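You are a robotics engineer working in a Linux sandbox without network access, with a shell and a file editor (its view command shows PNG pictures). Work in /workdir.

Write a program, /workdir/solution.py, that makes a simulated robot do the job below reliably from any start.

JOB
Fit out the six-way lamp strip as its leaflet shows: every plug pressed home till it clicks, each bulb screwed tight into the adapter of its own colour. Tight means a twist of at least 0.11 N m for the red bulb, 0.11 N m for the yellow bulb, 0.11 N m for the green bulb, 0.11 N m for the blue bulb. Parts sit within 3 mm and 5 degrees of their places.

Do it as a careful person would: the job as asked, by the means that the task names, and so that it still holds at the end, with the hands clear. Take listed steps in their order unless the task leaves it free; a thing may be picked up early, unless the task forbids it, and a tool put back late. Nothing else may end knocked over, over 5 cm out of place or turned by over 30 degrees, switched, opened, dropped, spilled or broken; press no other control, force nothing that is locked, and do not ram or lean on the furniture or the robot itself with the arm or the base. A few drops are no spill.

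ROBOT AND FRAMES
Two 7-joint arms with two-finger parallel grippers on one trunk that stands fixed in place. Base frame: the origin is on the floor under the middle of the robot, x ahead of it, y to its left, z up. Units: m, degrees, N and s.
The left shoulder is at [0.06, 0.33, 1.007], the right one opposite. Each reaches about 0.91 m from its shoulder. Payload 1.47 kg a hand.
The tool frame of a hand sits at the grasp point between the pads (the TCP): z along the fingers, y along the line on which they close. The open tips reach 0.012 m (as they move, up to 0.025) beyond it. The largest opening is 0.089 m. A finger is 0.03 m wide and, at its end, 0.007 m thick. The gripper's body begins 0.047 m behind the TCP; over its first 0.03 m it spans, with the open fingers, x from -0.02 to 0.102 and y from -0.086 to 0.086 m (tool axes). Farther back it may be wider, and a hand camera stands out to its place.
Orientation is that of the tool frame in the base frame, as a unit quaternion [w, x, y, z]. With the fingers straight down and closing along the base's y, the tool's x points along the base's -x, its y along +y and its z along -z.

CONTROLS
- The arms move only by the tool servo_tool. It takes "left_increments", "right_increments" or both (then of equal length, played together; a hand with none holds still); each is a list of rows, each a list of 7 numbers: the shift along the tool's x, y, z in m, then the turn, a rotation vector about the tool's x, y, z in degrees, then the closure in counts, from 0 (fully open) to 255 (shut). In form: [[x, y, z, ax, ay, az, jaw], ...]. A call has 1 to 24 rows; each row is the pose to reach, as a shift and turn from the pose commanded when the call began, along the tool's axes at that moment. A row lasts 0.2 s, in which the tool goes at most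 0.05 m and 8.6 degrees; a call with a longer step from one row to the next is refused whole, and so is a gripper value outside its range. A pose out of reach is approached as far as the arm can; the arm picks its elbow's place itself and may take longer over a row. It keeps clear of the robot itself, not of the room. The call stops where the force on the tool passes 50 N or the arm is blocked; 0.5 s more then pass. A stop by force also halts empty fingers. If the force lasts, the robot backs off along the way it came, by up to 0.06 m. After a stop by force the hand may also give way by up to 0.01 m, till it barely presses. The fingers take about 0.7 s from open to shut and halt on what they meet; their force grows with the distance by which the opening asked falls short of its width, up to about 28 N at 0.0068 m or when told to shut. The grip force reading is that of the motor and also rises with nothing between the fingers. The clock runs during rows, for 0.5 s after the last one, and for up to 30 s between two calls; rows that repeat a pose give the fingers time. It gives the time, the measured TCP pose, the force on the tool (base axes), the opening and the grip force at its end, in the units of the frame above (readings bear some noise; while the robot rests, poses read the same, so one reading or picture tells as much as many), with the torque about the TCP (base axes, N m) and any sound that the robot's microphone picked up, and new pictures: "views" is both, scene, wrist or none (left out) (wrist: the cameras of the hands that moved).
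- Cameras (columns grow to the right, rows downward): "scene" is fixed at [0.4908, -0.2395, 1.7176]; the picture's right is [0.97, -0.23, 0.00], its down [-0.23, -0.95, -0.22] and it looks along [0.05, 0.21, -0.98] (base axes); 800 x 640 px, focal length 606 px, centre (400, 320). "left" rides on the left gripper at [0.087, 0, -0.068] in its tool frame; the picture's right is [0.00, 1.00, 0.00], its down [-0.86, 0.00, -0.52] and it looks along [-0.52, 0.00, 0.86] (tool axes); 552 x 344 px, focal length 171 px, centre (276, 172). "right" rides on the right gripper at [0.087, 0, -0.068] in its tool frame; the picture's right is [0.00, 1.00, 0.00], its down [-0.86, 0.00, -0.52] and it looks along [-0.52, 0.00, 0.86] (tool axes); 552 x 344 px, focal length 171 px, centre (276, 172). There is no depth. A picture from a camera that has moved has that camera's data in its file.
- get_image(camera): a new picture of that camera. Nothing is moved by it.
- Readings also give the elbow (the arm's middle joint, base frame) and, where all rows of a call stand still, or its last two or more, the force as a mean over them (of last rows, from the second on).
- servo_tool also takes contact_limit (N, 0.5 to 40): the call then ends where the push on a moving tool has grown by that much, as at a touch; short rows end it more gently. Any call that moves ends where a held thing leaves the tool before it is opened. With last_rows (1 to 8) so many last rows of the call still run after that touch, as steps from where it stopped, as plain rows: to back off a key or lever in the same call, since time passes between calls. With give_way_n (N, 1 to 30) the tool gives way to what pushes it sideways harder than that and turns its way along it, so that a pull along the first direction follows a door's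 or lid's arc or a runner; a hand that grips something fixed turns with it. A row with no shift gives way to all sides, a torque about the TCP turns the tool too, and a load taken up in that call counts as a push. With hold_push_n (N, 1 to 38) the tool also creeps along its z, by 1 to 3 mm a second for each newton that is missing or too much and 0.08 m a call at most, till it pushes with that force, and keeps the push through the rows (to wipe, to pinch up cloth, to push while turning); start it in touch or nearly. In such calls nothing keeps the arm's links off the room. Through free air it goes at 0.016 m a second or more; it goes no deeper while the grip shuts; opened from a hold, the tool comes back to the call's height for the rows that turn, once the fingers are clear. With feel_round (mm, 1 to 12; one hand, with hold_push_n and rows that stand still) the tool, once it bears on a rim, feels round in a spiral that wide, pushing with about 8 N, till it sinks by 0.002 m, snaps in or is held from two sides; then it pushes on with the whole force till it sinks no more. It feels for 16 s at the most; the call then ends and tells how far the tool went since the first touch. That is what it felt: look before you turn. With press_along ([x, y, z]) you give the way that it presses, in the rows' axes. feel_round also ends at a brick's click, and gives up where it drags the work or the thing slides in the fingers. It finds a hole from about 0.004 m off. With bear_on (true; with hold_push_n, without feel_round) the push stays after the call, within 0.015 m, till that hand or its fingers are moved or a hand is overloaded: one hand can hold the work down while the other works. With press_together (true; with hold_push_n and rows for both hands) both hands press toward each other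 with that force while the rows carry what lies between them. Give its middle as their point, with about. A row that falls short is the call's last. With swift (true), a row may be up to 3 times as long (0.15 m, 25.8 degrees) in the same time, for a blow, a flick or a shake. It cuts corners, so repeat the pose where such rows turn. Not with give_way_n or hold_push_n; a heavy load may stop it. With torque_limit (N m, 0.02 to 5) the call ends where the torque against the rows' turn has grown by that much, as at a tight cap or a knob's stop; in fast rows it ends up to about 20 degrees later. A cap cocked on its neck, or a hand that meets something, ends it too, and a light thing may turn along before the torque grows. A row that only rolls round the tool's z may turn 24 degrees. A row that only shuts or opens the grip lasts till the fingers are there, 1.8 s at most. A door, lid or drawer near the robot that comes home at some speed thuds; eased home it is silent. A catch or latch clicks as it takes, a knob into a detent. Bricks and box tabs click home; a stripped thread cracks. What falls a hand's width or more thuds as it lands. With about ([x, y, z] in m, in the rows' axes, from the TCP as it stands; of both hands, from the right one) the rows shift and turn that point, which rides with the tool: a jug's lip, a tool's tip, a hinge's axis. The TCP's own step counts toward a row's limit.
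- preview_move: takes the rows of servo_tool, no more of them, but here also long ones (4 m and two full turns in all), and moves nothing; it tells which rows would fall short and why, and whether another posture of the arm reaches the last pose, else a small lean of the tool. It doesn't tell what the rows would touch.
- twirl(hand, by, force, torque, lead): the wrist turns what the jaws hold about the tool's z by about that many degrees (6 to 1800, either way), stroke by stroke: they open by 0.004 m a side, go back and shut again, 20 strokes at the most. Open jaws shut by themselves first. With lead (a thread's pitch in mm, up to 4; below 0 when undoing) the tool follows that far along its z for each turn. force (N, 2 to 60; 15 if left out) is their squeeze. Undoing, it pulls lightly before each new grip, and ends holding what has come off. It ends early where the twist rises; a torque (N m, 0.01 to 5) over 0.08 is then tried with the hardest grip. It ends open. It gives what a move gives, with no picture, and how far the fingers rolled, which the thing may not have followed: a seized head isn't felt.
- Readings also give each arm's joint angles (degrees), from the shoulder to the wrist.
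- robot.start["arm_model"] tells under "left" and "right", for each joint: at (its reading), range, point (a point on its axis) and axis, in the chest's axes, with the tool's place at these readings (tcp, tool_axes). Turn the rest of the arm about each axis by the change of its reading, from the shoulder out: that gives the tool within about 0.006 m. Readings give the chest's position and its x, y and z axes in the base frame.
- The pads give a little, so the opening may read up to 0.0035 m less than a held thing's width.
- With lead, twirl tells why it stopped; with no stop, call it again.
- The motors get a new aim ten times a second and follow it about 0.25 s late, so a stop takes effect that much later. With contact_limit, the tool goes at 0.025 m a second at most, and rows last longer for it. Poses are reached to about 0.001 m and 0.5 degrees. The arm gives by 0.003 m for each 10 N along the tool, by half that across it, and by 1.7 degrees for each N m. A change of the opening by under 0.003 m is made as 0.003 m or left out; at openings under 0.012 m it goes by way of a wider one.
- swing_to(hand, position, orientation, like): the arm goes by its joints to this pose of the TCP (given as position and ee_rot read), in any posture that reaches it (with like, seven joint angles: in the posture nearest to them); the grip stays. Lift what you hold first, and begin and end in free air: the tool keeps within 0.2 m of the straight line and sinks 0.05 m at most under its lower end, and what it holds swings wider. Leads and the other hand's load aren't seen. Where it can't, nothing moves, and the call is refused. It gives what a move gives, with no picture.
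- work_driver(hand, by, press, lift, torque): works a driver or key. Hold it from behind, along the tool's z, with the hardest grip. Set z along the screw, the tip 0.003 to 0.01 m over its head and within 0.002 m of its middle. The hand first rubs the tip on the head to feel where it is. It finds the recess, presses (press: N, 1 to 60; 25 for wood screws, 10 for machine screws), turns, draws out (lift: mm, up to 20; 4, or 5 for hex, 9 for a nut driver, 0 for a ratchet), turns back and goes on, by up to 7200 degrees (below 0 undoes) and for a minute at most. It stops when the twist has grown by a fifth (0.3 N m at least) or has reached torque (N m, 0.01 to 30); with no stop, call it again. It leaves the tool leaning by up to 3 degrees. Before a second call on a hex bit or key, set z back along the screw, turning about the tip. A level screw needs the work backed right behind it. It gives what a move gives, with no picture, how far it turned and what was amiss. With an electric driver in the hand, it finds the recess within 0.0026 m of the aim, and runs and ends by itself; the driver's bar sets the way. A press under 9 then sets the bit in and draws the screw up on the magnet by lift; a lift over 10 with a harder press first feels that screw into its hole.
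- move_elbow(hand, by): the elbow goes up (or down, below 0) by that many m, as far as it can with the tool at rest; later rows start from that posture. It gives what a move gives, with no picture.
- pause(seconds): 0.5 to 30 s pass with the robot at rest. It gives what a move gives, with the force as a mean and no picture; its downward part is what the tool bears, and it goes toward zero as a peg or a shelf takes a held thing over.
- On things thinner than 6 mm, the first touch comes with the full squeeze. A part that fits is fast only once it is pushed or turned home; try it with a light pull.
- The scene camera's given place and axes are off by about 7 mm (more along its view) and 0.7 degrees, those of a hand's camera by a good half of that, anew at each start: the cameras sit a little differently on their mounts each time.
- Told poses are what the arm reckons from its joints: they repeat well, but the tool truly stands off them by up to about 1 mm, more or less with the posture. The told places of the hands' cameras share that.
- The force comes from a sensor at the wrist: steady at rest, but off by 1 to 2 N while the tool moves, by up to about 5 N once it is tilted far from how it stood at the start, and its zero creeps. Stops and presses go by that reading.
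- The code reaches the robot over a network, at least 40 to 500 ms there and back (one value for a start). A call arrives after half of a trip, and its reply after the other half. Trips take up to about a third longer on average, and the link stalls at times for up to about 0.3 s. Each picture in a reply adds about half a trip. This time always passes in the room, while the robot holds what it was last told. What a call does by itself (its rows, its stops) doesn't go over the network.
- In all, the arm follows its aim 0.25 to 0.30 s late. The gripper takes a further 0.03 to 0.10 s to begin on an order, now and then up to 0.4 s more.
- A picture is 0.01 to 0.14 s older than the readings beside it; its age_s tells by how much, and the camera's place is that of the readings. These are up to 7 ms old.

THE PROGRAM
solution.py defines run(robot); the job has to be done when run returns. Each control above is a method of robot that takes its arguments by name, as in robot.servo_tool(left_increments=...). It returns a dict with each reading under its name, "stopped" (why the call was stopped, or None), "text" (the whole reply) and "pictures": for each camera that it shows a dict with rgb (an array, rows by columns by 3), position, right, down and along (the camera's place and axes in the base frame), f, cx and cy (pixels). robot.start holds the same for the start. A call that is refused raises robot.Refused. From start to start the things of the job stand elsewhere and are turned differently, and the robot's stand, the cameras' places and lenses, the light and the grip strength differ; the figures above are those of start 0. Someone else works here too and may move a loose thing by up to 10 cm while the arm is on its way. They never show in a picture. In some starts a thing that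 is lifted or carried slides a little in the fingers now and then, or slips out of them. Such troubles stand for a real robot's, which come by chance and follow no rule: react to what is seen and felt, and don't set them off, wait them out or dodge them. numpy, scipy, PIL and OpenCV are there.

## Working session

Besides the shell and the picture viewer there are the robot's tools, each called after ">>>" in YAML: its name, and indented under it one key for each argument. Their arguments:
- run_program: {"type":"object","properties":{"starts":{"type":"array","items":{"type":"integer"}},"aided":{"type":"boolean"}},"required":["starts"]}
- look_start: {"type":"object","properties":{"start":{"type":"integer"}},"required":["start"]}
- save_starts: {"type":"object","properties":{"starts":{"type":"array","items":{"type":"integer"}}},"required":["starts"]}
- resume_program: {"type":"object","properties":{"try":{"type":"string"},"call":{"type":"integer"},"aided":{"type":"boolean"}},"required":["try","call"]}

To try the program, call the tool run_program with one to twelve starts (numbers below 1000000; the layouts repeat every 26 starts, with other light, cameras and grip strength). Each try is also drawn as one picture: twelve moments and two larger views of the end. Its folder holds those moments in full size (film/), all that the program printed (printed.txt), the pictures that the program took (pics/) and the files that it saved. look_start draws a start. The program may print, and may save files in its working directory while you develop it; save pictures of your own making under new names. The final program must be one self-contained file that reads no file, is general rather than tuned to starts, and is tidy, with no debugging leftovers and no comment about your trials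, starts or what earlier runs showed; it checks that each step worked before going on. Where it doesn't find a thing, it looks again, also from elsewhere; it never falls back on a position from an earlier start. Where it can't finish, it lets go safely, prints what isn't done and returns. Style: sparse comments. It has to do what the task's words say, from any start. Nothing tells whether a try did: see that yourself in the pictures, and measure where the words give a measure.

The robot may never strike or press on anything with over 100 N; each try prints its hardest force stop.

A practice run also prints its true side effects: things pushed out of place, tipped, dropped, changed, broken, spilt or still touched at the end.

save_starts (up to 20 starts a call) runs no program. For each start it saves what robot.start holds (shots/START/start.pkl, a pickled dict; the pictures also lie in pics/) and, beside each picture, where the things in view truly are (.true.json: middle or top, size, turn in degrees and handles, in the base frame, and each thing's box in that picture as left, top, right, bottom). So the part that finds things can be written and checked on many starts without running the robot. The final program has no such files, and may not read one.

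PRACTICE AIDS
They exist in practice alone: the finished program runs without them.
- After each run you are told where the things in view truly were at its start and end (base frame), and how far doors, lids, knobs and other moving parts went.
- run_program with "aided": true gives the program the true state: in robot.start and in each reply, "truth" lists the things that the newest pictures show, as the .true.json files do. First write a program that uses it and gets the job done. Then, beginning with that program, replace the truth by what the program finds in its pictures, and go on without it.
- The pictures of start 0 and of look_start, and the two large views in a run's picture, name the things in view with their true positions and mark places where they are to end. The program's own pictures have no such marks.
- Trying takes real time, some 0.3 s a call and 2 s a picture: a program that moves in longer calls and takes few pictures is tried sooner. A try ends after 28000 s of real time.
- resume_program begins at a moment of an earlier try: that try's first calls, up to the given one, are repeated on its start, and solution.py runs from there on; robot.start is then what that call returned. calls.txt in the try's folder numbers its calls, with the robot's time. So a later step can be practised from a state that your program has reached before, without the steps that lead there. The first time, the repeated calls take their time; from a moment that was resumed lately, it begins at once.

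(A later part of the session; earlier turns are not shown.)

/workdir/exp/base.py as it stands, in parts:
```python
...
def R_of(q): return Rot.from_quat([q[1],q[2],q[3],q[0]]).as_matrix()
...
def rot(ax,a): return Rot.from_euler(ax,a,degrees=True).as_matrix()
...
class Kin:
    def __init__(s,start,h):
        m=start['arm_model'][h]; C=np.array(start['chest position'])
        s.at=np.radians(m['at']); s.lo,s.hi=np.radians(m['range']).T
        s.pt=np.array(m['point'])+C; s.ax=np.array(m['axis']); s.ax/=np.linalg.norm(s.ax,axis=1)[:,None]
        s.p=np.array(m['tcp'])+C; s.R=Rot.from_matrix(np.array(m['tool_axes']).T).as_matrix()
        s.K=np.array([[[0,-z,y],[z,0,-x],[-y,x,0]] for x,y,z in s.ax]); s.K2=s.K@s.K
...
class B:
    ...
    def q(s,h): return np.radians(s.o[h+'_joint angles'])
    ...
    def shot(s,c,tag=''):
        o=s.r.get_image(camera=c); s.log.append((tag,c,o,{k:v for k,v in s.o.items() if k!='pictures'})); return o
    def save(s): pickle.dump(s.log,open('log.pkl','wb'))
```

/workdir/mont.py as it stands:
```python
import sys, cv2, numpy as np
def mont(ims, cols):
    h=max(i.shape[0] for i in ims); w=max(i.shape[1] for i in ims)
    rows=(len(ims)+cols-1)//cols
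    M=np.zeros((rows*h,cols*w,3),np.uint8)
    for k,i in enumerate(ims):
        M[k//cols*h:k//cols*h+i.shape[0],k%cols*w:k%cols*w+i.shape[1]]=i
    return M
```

View /workdir/tmp/a.png

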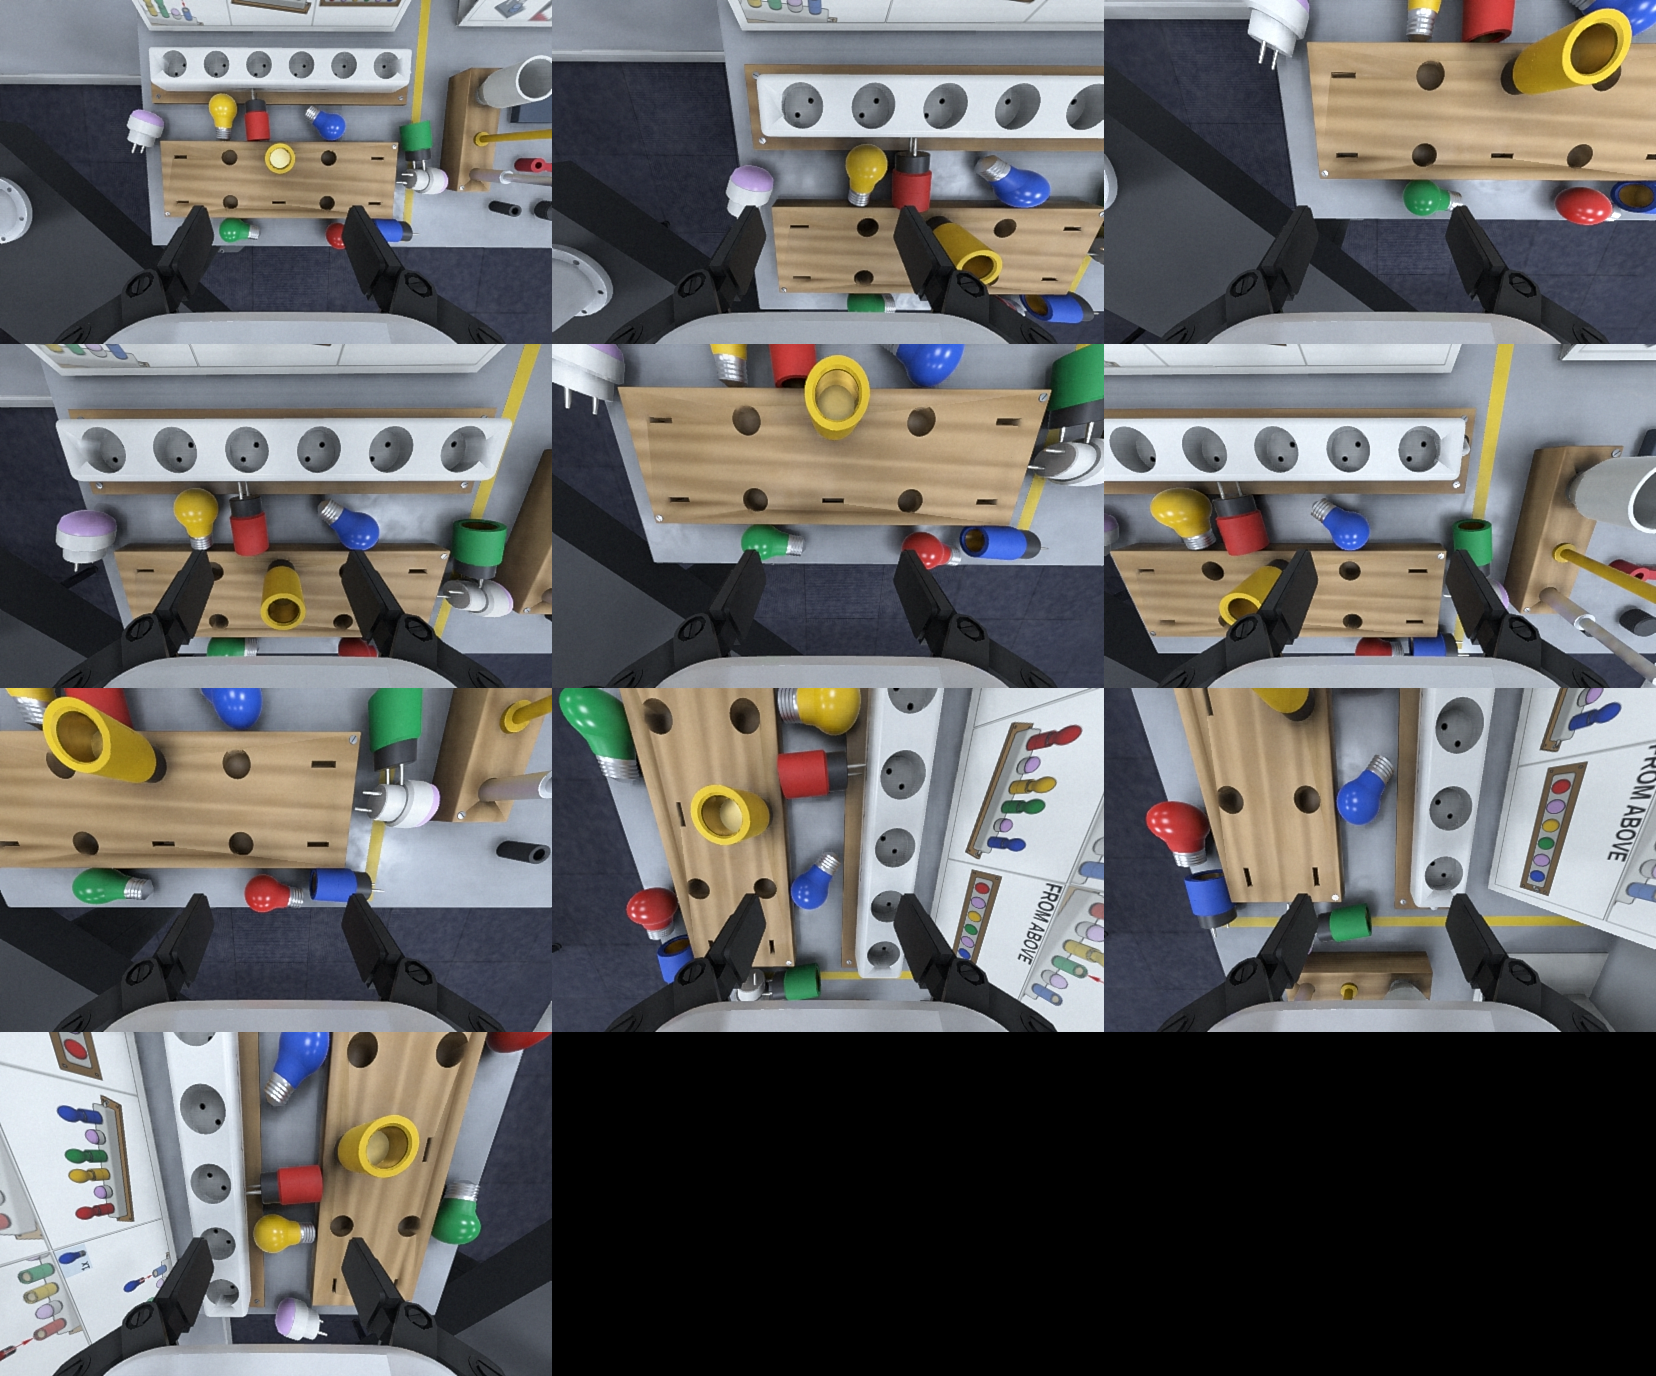

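View /workdir/tmp/b.png

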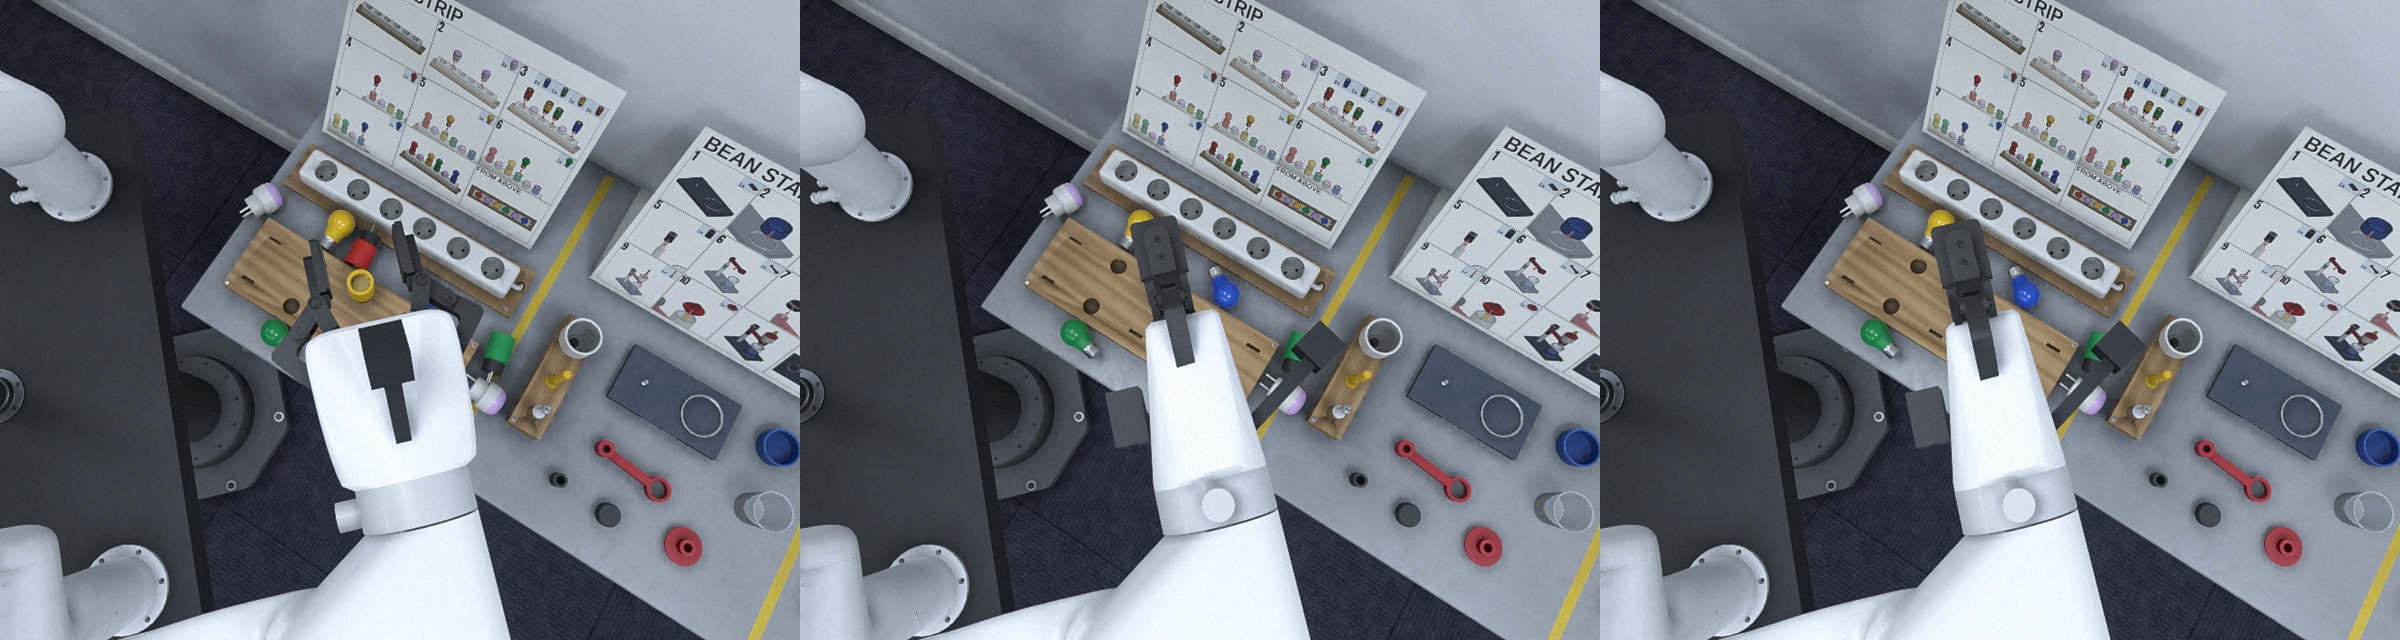

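```bash
cd /workdir; cat > exp/ba.py <<'E'
import cv2,pickle,sys,numpy as np
sys.path.insert(0,'/workdir'); sys.path.insert(0,'/workdir/exp')
from base import *
from mont import mont
from scipy.optimize import least_squares
def cam(p): return np.array(p['position'],float),Rot.from_matrix(np.c_[p['right'],p['down'],p['along']]).as_matrix()
def proj(c,p,X):
    Y=(X-c[0])@c[1]; return np.stack([p['cx']-.5+p['f']*Y[...,0]/Y[...,2],p['cy']-.5+p['f']*Y[...,1]/Y[...,2]],-1)
def ortho(c,p,O,U,V,ur,vr,s=.0005):
    u,v=np.meshgrid(np.arange(ur[0],ur[1],s),np.arange(vr[1],vr[0],-s))
    m=proj(c,p,O+u[...,None]*U+v[...,None]*V).astype(np.float32)
    return cv2.remap(p['rgb'],m[...,0],m[...,1],cv2.INTER_CUBIC)
def grid(im,ur,vr,s,g=.01):
    im=np.ascontiguousarray(im[...,::-1]); o=im.copy()
    for k in range(int(np.ceil(ur[0]/g)),int(ur[1]/g)+1):
        x=int(round((k*g-ur[0])/s)); cv2.line(o,(x,0),(x,im.shape[0]),(0,255,255) if k%5==0 else (255,128,0),1)
        if k%2==0: cv2.putText(im,str(int(round(k*g*1e3))),(x+2,12),0,.4,(0,0,255),1)
    for k in range(int(np.ceil(vr[0]/g)),int(vr[1]/g)+1):
        y=int(round((vr[1]-k*g)/s)); cv2.line(o,(0,y),(im.shape[1],y),(0,255,255) if k%5==0 else (255,128,0),1)
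        if k%2==0: cv2.putText(im,str(int(round(k*g*1e3))),(2,y-2),0,.4,(0,0,255),1)
    return cv2.addWeighted(im,.7,o,.3,0)
if __name__=='__main__':
    L=pickle.load(open('runs/005_start0/log.pkl','rb'))
    P=[l[2]['pictures']['right'] for l in L if l[1]=='right']; C=[cam(p) for p in P]
    O=np.array([.465,.003,0]); U=np.array([.7071,-.7071,0]); V=np.array([.7071,.7071,0])
    sift=cv2.SIFT_create(contrastThreshold=.01); F=[]; ur=(-.3,.35); vr=(-.15,.4); s=.0008
    for p,c in zip(P,C):
        o=ortho(c,p,O+[0,0,.76],U,V,ur,vr,s); g=cv2.cvtColor(o,cv2.COLOR_RGB2GRAY)
        k,d=sift.detectAndCompute(g,None); xy=np.array([a.pt for a in k])-.25
        px=proj(c,p,O+[0,0,.76]+(ur[0]+xy[:,:1]*s)*U+(vr[1]-xy[:,1:]*s)*V)
        ok=(px[:,0]>4)&(px[:,0]<548)&(px[:,1]>4)&(px[:,1]<200)&np.array([a.size<14 for a in k]); F.append((px[ok],d[ok],xy[ok]))
    M=[]
    for i in range(len(P)):
        for j in range(i):
            for a,b in cv2.BFMatcher().knnMatch(F[i][1],F[j][1],k=2):
                if a.distance<.7*b.distance and np.linalg.norm(F[i][2][a.queryIdx]-F[j][2][a.trainIdx])<50: M.append((i,j,*F[i][0][a.queryIdx],*F[j][0][a.trainIdx]))
    M=np.array(M); print(len(M)); I,J=M[:,:2].T.astype(int)
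    def cams(x): 
        return [(c[0]+c[1]@x[:3]+x[6+6*i:9+6*i],Rot.from_rotvec(x[9+6*i:12+6*i]).as_matrix()@c[1]@Rot.from_rotvec(x[3:6]).as_matrix()) for i,c in enumerate(C)]
    def res(x):
        cs=cams(x); T=np.array([c[0] for c in cs]); R=np.array([c[1] for c in cs])
        def ray(k,uv): d=np.einsum('nij,nj->ni',R[k],np.c_[(uv-[275.5,171.5])/170.6,np.ones(len(uv))]); return d/np.linalg.norm(d,axis=1)[:,None]
        a,b=ray(I,M[:,2:4]),ray(J,M[:,4:6]); t=T[I]-T[J]; n=np.cross(t,b); n/=np.linalg.norm(n,axis=1)[:,None]
        return np.r_[(a*n).sum(1)*170/.3,x[:3]/.004,x[3:6]/.007,(x[6:].reshape(-1,6)/[3e-4,3e-4,3e-4,1e-3,1e-3,1e-3]).ravel()]
    r=least_squares(res,np.zeros(6+6*len(C)),loss='soft_l1',x_scale=.001); r=least_squares(res,r.x,loss='cauchy',x_scale=.001)
    print((r.x*1e3).reshape(-1,6).round(2),np.median(abs(r.fun[:len(M)]))*.3)
    cs=cams(r.x); pickle.dump((P,cs),open('tmp/cal0.pkl','wb'))
    # gripper
    ims=[]
    for l,ax in zip([l for l in L if l[1]=='scene'],(1,0)):
        p=l[2]['pictures']['scene']; o=l[3]; R=R_of(o['right_ee_rot']); ur=(-.23,.04); vr=(-.11,.11)
        ims.append(grid(ortho(cam(p),p,np.array(o['right_position']),R[:,2],R[:,ax],ur,vr,.0003),ur,vr,.0003))
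    cv2.imwrite('tmp/b.png',mont(ims,2))
E
python3 exp/ba.py
```

```text
647
[[-0.56  0.28  0.35  0.64 -2.6  -3.25]
 [ 0.23 -0.21  0.12  0.33 -0.43  0.8 ]
 [ 0.02  0.   -0.36  0.14  0.25  0.03]
 [-0.02  0.01  1.    0.11  1.25  0.36]
 [-0.57  0.02 -0.89  3.92 -0.   -0.01]
 [-0.02  0.23  0.85  0.34 -0.24 -0.  ]
 [-0.66  1.22  0.1  -0.15  0.04 -0.16]
 [-0.18 -0.08  0.2  -0.77 -0.27 -0.5 ]
 [-0.    0.02 -0.35 -1.11 -0.25 -2.94]
 [ 0.28  0.08 -0.05  0.91 -0.12 -0.2 ]
 [ 0.11 -0.19 -0.09  0.05  0.11  0.28]] 0.24846119271772438
```

View /workdir/tmp/b.png

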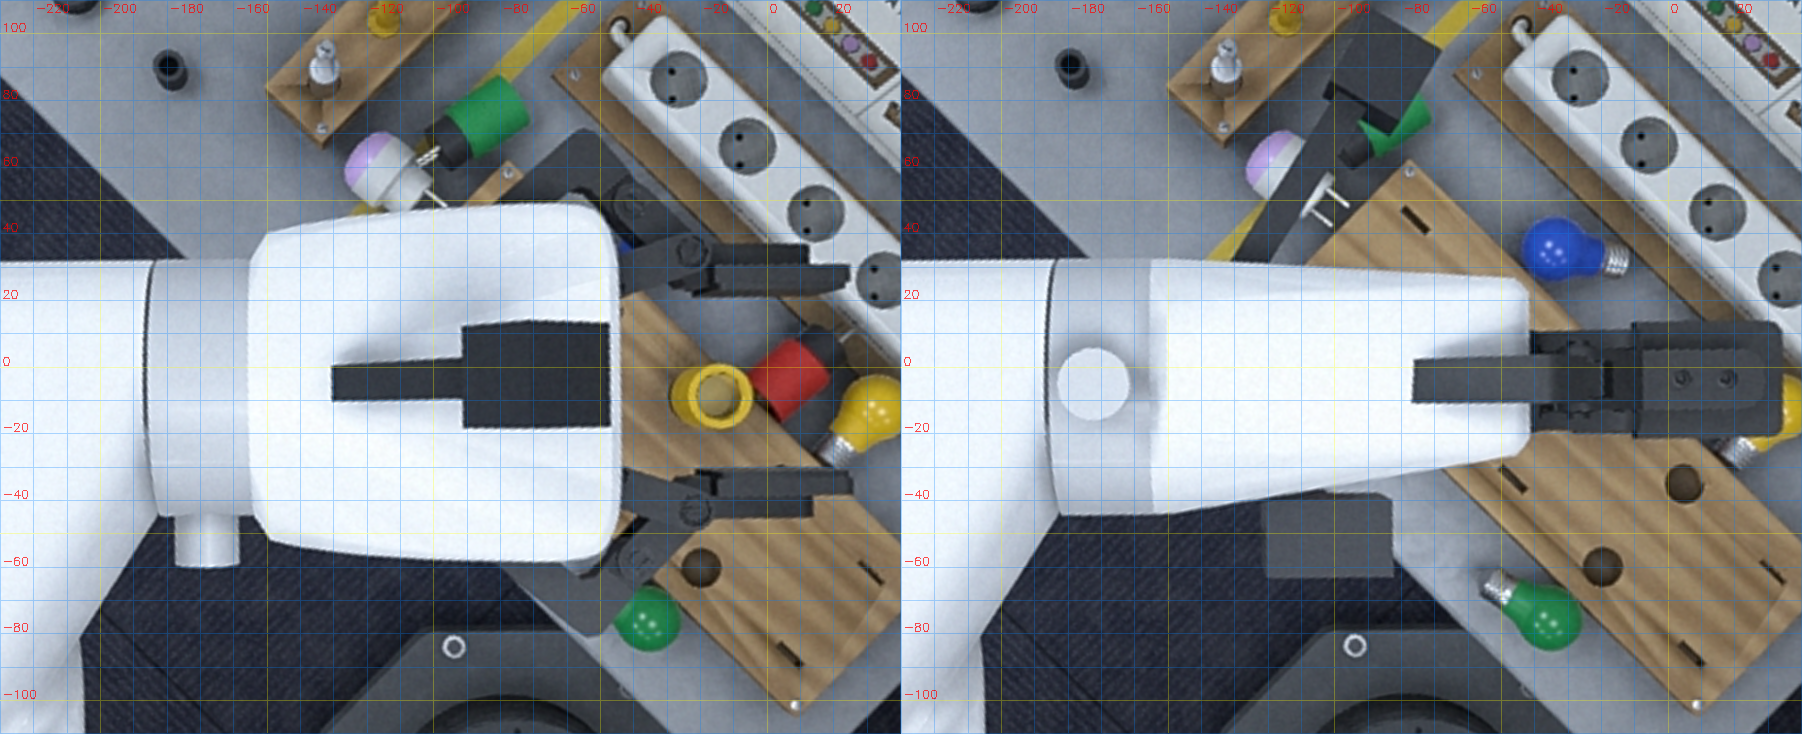

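```bash
cd /workdir; cat > exp/meas.py <<'E'
from ba import *
P,cs=pickle.load(open('tmp/cal0.pkl','rb'))
O=np.array([.465,.003,0]); U=np.array([.7071,-.7071,0]); V=np.array([.7071,.7071,0])
if __name__=='__main__':
    ur=(-.27,.3); vr=(-.16,.33); s=.0006
    ims=[grid(ortho(cs[0],P[0],O+[0,0,z],U,V,ur,vr,s),ur,vr,s) for z in (.757,.783)]
    cv2.imwrite('tmp/b.png',mont(ims,2))
E
python3 exp/meas.py
```

```text
(no output)
```

View /workdir/tmp/b.png

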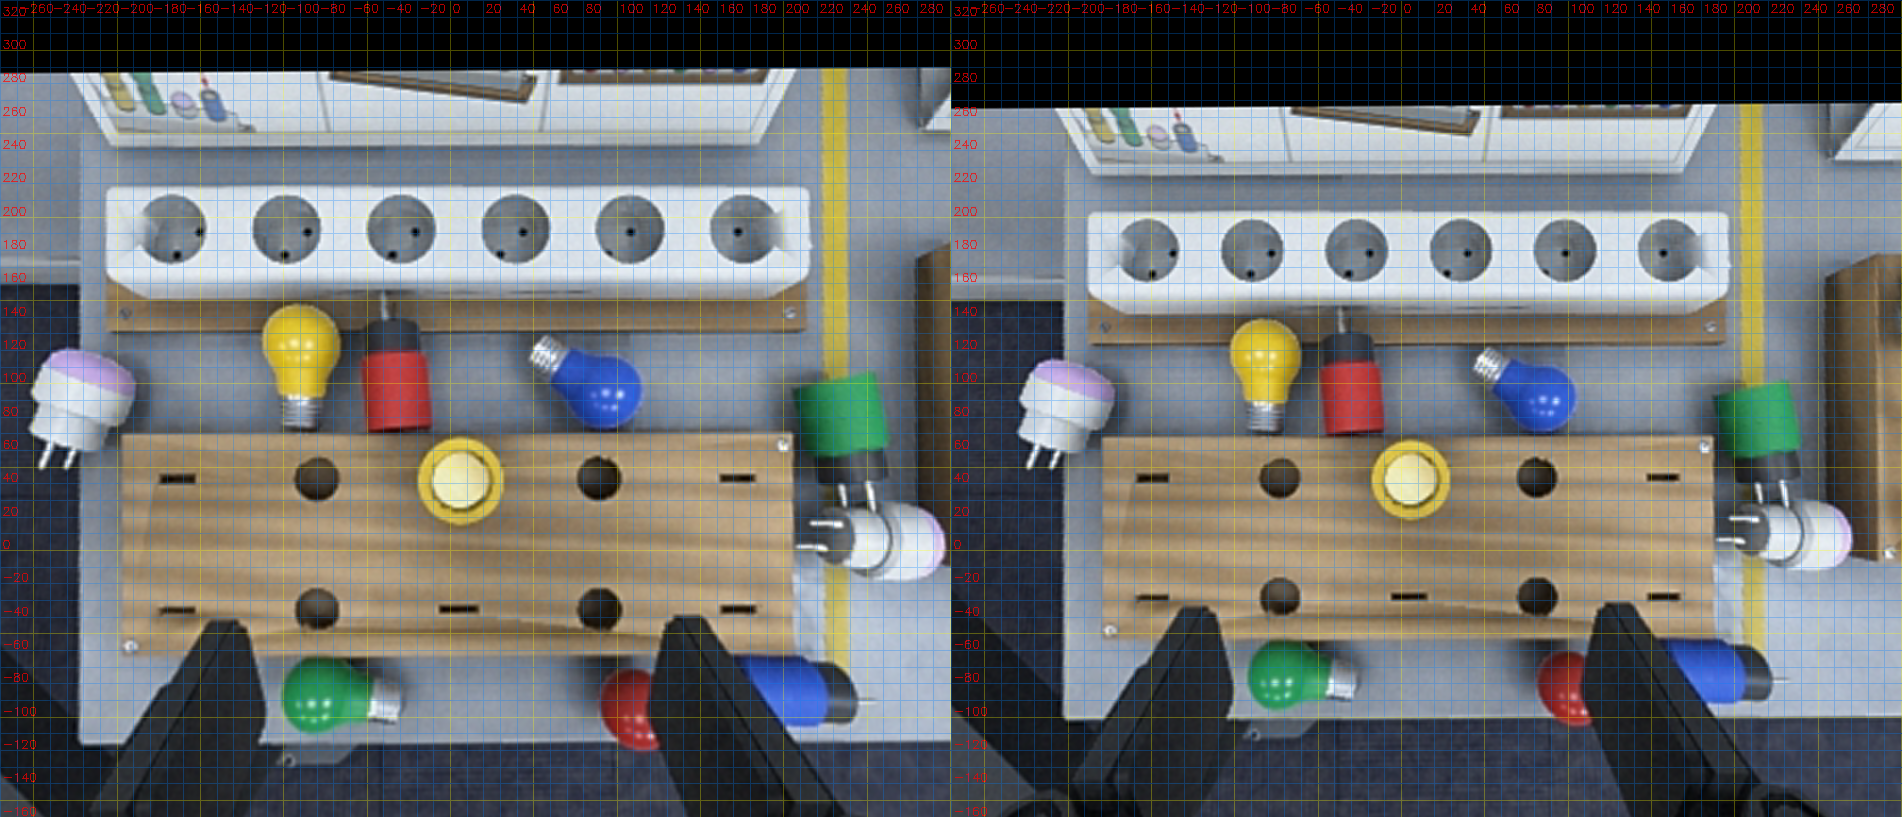

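```bash
cd /workdir; cat > exp/meas2.py <<'E'
from meas import *
from scipy.ndimage import map_coordinates, gaussian_filter
G=[gaussian_filter(p['rgb'].astype(float)@[.5,.4,.1],.6) for p in P]
def circ(c,r,n=24):
    a=np.arange(n)*2*np.pi/n; d=np.c_[np.cos(a),np.sin(a),0*a]; return c+r*d,d
def model(x):
    ru,rv,ry,rz,a,b,hr,su,sv,sy,sz,pit,sr,pz,pa,pd,pr,L,W,sl,sw,sa=x
    X=[];N=[];K=[]
    for i in(-1,1):
        for j in(-1,1):
            p,n=circ(np.array([i*a,j*b,0]),hr); X.append(p);N.append(n)
    t=np.linspace(-.9,.9,12)[:,None]
    for s in(-1,1):
        X.append(t*[L,0,0]+[0,s*W,0]);N.append(0*t+[0,-s,0]); X.append(t*[0,W,0]+[s*L,0,0]);N.append(0*t+[-s,0,0])
        for c in([-sa,-b,0],[-sa,b,0],[0,-b,0],[sa,b,0],[sa,-b,0]):
            X.append(t[::4]*[sl,0,0]*.8+[0,s*sw,0]+c);N.append(0*t[::4]+[0,s,0]); X.append(np.array([[s*sl,0,0]])+c); N.append(np.array([[s,0,0]]))
    R=rot('z',-45+ry*1e2); X=[np.vstack(X)@R.T+O+ru*U+rv*V+[0,0,rz]]; N=[np.vstack(N)@R.T]
    R=rot('z',-45+sy*1e2)
    for i in range(6):
        c=np.array([(i-2.5)*pit,0,0]); 
        for p,n in [circ(c,sr)]+[circ(c+[s*pd*np.cos(pa*10),s*pd*np.sin(pa*10),pz],pr,8) for s in(-1,1)]:
            X.append(p@R.T+O+su*U+sv*V+[0,0,sz]); N.append(n@R.T)
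    return np.vstack(X),np.vstack(N)
x=np.array([.004,.003,0,.757,.084,.039,.013,.003,.18,0,.783,.0625,.018,-.018,.0785,.0095,.0025,.2,.067,.011,.0025,.168])
for it,w in enumerate((6,4,3,2,2,1.5,1.5)):
    X,N=model(x); obs=[]
    for g,c,p in zip(G,cs,P):
        a=proj(c,p,X); t=proj(c,p,X+1e-4*np.cross(N,[0,0,1]))-a; n=t[:,::-1]*[1,-1]; n/=np.linalg.norm(n,axis=1)[:,None]; n*=np.sign((n*(proj(c,p,X+1e-4*N)-a)).sum(1))[:,None]
        s=np.arange(-w,w+.01,.1); q=a[:,None]+s[:,None]*n[:,None]
        f=lambda q:map_coordinates(g,[q[...,1],q[...,0]],order=3)
        d=f(q+.5*n[:,None])-f(q-.5*n[:,None]); k=d.argmax(1)
        ok=(d.max(1)>10)&(k>0)&(k<len(s)-1)&(a[:,0]>5)&(a[:,0]<547)&(a[:,1]>3)&(a[:,1]<205)
        obs.append((ok,q[np.arange(len(k)),k][ok],n[ok]))
    def res(x):
        X,N=model(x); return np.concatenate([((proj(c,p,X[ok])-q)*n).sum(1) for (ok,q,n),c,p in zip(obs,cs,P)])
    r=least_squares(res,x,loss='cauchy',f_scale=max(.4,w/5),x_scale=.001); x=r.x
print(dict(zip('ru,rv,ry,rz,a,b,hr,su,sv,sy,sz,pit,sr,pz,pa,pd,pr,L,W,sl,sw,sa'.split(','),(x*1e3).round(2).tolist())),np.median(abs(r.fun)))
# part close-ups
ims=[]
def side(i,c,yaw,z=0):
    A=rot('z',yaw)@[0,-1,0]; c=np.array(c); v=cs[i][0]-c; Bv=np.cross(v,A); Bv/=np.linalg.norm(Bv); ur=(-.05,.05); vr=(-.035,.035)
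    print(i,np.linalg.norm(v),v@A)
    return grid(ortho(cs[i],P[i],c,A,Bv,ur,vr,.00016),ur,vr,.00016)
ims=[side(7,[.521,.11,.7505],142),side(8,[.597,.022,.749],145),side(6,[.647,-.169,.753],40),side(1,[.478,.146,.753],-142),side(1,[.364,.224,.753],-158),side(6,[.682,-.123,.7505],-34)]
cv2.imwrite('tmp/b.png',mont(ims,3))
E
python3 exp/meas2.py
```

```text
{'ru': 4.56, 'rv': 3.03, 'ry': 0.49, 'rz': 753.41, 'a': 85.91, 'b': 39.87, 'hr': 13.58, 'su': 4.28, 'sv': 182.74, 'sy': 0.41, 'sz': 778.31, 'pit': 63.5, 'sr': 19.15, 'pz': -17.06, 'pa': 78.42, 'pd': 9.42, 'pr': 2.43, 'L': 203.58, 'W': 67.41, 'sl': 11.93, 'sw': 2.62, 'sa': 171.26} 0.20099997841069644
7 0.19183351151307484 -0.0008454774893276471
8 0.19253160991228635 0.008846399467873248
6 0.22279316586983375 -0.11960361010174164
1 0.19885092656590572 0.04528088785427412
1 0.22628086477237783 -0.056653309672442094
6 0.23015080507009067 0.04262323456972621
```

View /workdir/tmp/b.png

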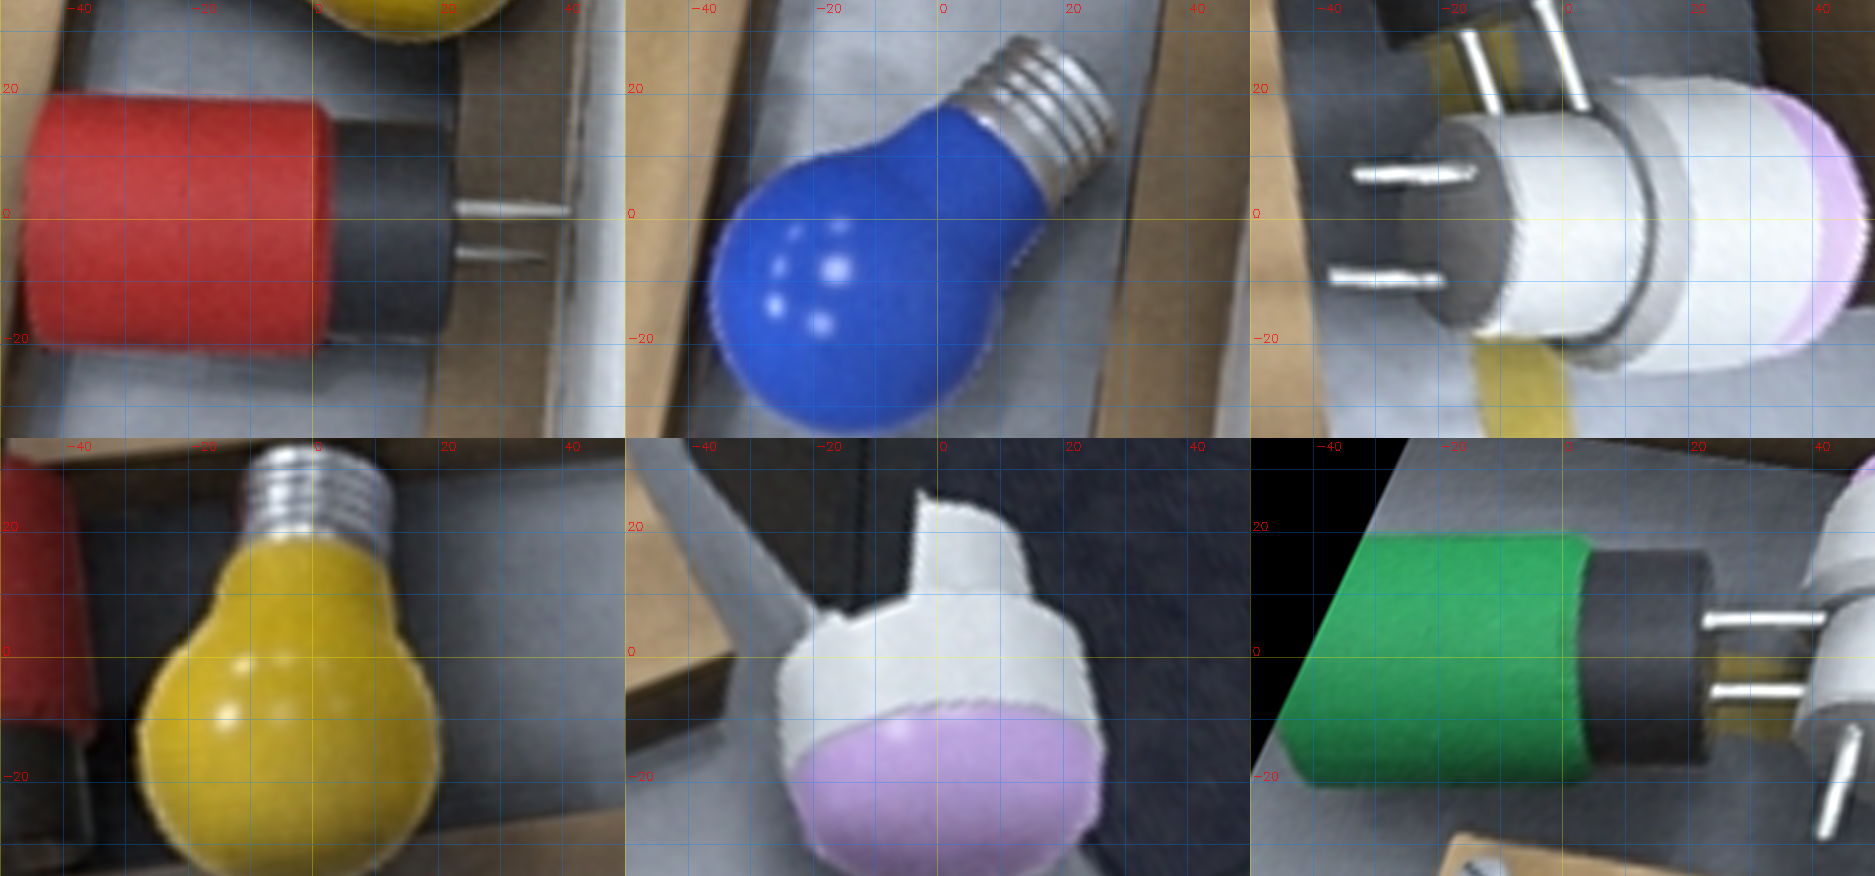

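```bash
cd /workdir
mkdir -p src; cat > src/a_geom.py <<'E'
"""Fit out the six-way lamp strip: night lights, adapters, then the bulbs, in the leaflet's order."""
import cv2
import numpy as np
from scipy.ndimage import map_coordinates
from scipy.optimize import least_squares
from scipy.spatial.transform import Rotation

MM = 1e-3
EX, EY, EZ = np.eye(3)

# The kit's measures. Rack and strip frames: origin mid top face, x along, y toward the leaflet.
RACK_HALF, RACK_HEIGHT = np.array([204, 67.5]) * MM, 25 * MM
HOLES = np.array([[x, y, 0] for y in (-40, 40) for x in (-86, 86)]) * MM
SLOTS = np.array([[x, y, 0] for y in (-40, 40) for x in (-172, 0, 172)]) * MM
HOLE_RADIUS, SLOT_HALF = 13.6 * MM, np.array([12, 2.6]) * MM
STRIP_HALF, STRIP_HEIGHT = np.array([196, 27]) * MM, 49.5 * MM
SOCKETS = np.array([[63.5 * (i - 2.5), 0, 0] for i in range(6)]) * MM
SOCKET_RADIUS, SOCKET_DEPTH, SOCKET_TURN = 19.2 * MM, 17 * MM, 45.0
PIN_SPREAD, PIN_LENGTH, PIN_HOLE_RADIUS = 9.5 * MM, 19 * MM, 2.45 * MM


def unit(v):
    v = np.asarray(v, float)
    return v / np.maximum(np.linalg.norm(v, axis=-1, keepdims=True), 1e-12)


def dot(a, b):
    return (a * b).sum(-1)


def turn(axis, degrees):
    return Rotation.from_rotvec(np.radians(degrees) * unit(axis)).as_matrix()


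def spin(vector):
    return Rotation.from_rotvec(vector).as_matrix()


def heading(degrees):
    a = np.radians(degrees)
    return np.stack([np.cos(a), np.sin(a), 0 * a], -1)


def bearing(v):
    return np.degrees(np.arctan2(v[1], v[0]))


def wrap(degrees, period=360):
    return (degrees + period / 2) % period - period / 2


def angle_between(a, b):
    return np.degrees(np.arccos(np.clip(dot(unit(a), unit(b)), -1, 1)))


class Pose:
    def __init__(self, p, R=np.eye(3)):
        self.p, self.R = np.array(p, float), np.array(R, float)

    def __matmul__(self, other):
        return Pose(self.at(other.p), self.R @ other.R)

    def at(self, points):
        return np.asarray(points) @ self.R.T + self.p

    def local(self, points):
        return (np.asarray(points) - self.p) @ self.R

    def inverse(self):
        return Pose(-self.p @ self.R, self.R.T)

    def shifted(self, by):
        return Pose(self.p + by, self.R)

    def nudged(self, x):
        return self @ Pose(x[:3], spin(x[3:6]))

    @property
    def z(self):
        return self.R[:, 2]


def level(x, y, z, yaw):
    return Pose([x, y, z], turn(EZ, yaw))


def along(p, axis, side=EX):
    """The pose at p whose z is the axis and whose x is nearest to side."""
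    z = unit(axis)
    if abs(unit(side) @ z) > 0.99:
        side = np.cross(z, EY if abs(z[1]) < 0.7 else EX)
    x = unit(side - (side @ z) * z)
    return Pose(p, np.c_[x, np.cross(z, x), z])
E
cat > exp/col.py <<'E'
import pickle,json,numpy as np,cv2,sys
sys.path.insert(0,'/workdir/exp')
from ba import cam,proj
np.set_printoptions(precision=2,suppress=True,linewidth=200)
S={}
for s in range(32):
    d=pickle.load(open(f'shots/{s}/start.pkl','rb'))
    for c in('scene','left','right'):
        p=d['pictures'][c]; im=cv2.GaussianBlur(p['rgb'].astype(np.float32),(0,0),1); mx=im.max(2); mn=im.min(2)
        m=(mx>70)&(mx<235)&(mx-mn<.25*mx); wb=np.median(im[m]/im[m][:,1:2],0); im=im/wb
        S.setdefault('wb',[]).append(np.r_[wb,np.median(im[m][:,1]),0])
        r,g,b=im.transpose(2,0,1); mx=im.max(2)+10
        cu=dict(red=(r-np.maximum(g,b))/mx,yellow=(np.minimum(r,g)-b)/mx,green=(g-np.maximum(r,b))/mx,blue=(b-np.maximum(r,g))/mx,dome=(np.minimum(r,b)-g)/mx)
        for t in json.load(open(f'shots/{s}/pics/000_{c}.true.json'))['things']:
            k=t['name'].split()[0]
            if k in cu and 'box' in t:
                x0,y0,x1,y1=t['box']; v=cu[k][y0:y1,x0:x1].ravel()
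                if v.size<500: continue
                i=np.argsort(v)[int(v.size*(.93 if k=='dome' else .8))]; S.setdefault(t['name'],[]).append(np.r_[im[y0:y1,x0:x1].reshape(-1,3)[i]/mx[y0:y1,x0:x1].ravel()[i],mx[y0:y1,x0:x1].ravel()[i],v[i]])
for k,v in S.items(): print(k,len(v)); print(np.percentile(v,[5,50,95],axis=0))
E
python3 exp/col.py
```

```text
wb 96
[[  0.92   1.     1.03 127.53   0.  ]
 [  0.95   1.     1.07 149.7    0.  ]
 [  1.     1.     1.1  170.28   0.  ]]
dome night light 177
[[  0.86   0.71   0.9  118.77   0.04]
 [  0.91   0.77   0.95 191.42   0.14]
 [  0.96   0.88   0.96 243.73   0.17]]
red bulb adapter 86
[[  0.92   0.27   0.23 132.17   0.55]
 [  0.95   0.31   0.29 189.02   0.64]
 [  0.96   0.4    0.34 243.86   0.67]]
yellow bulb adapter 85
[[  0.93   0.73   0.16 142.83   0.51]
 [  0.95   0.78   0.23 218.56   0.56]
 [  0.96   0.82   0.29 256.83   0.59]]
green bulb adapter 84
[[  0.31   0.9    0.51  99.96   0.35]
 [  0.36   0.93   0.54 150.31   0.39]
 [  0.48   0.95   0.58 186.51   0.41]]
blue bulb adapter 85
[[  0.28   0.45   0.9  100.28   0.42]
 [  0.32   0.47   0.95 186.8    0.47]
 [  0.39   0.51   0.96 233.14   0.5 ]]
red bulb 79
[[  0.92   0.25   0.21 129.31   0.58]
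 [  0.94   0.28   0.25 169.98   0.66]
 [  0.96   0.38   0.35 227.17   0.69]]
yellow bulb 87
[[  0.93   0.74   0.14 141.5    0.53]
 [  0.95   0.77   0.19 196.93   0.58]
 [  0.96   0.8    0.26 254.35   0.62]]
green bulb 87
[[  0.26   0.9    0.48  96.76   0.38]
 [  0.3    0.93   0.51 139.39   0.42]
 [  0.38   0.94   0.55 179.97   0.43]]
blue bulb 75
[[  0.25   0.42   0.91 114.39   0.42]
 [  0.3    0.46   0.94 174.25   0.49]
 [  0.39   0.53   0.95 218.72   0.51]]
```

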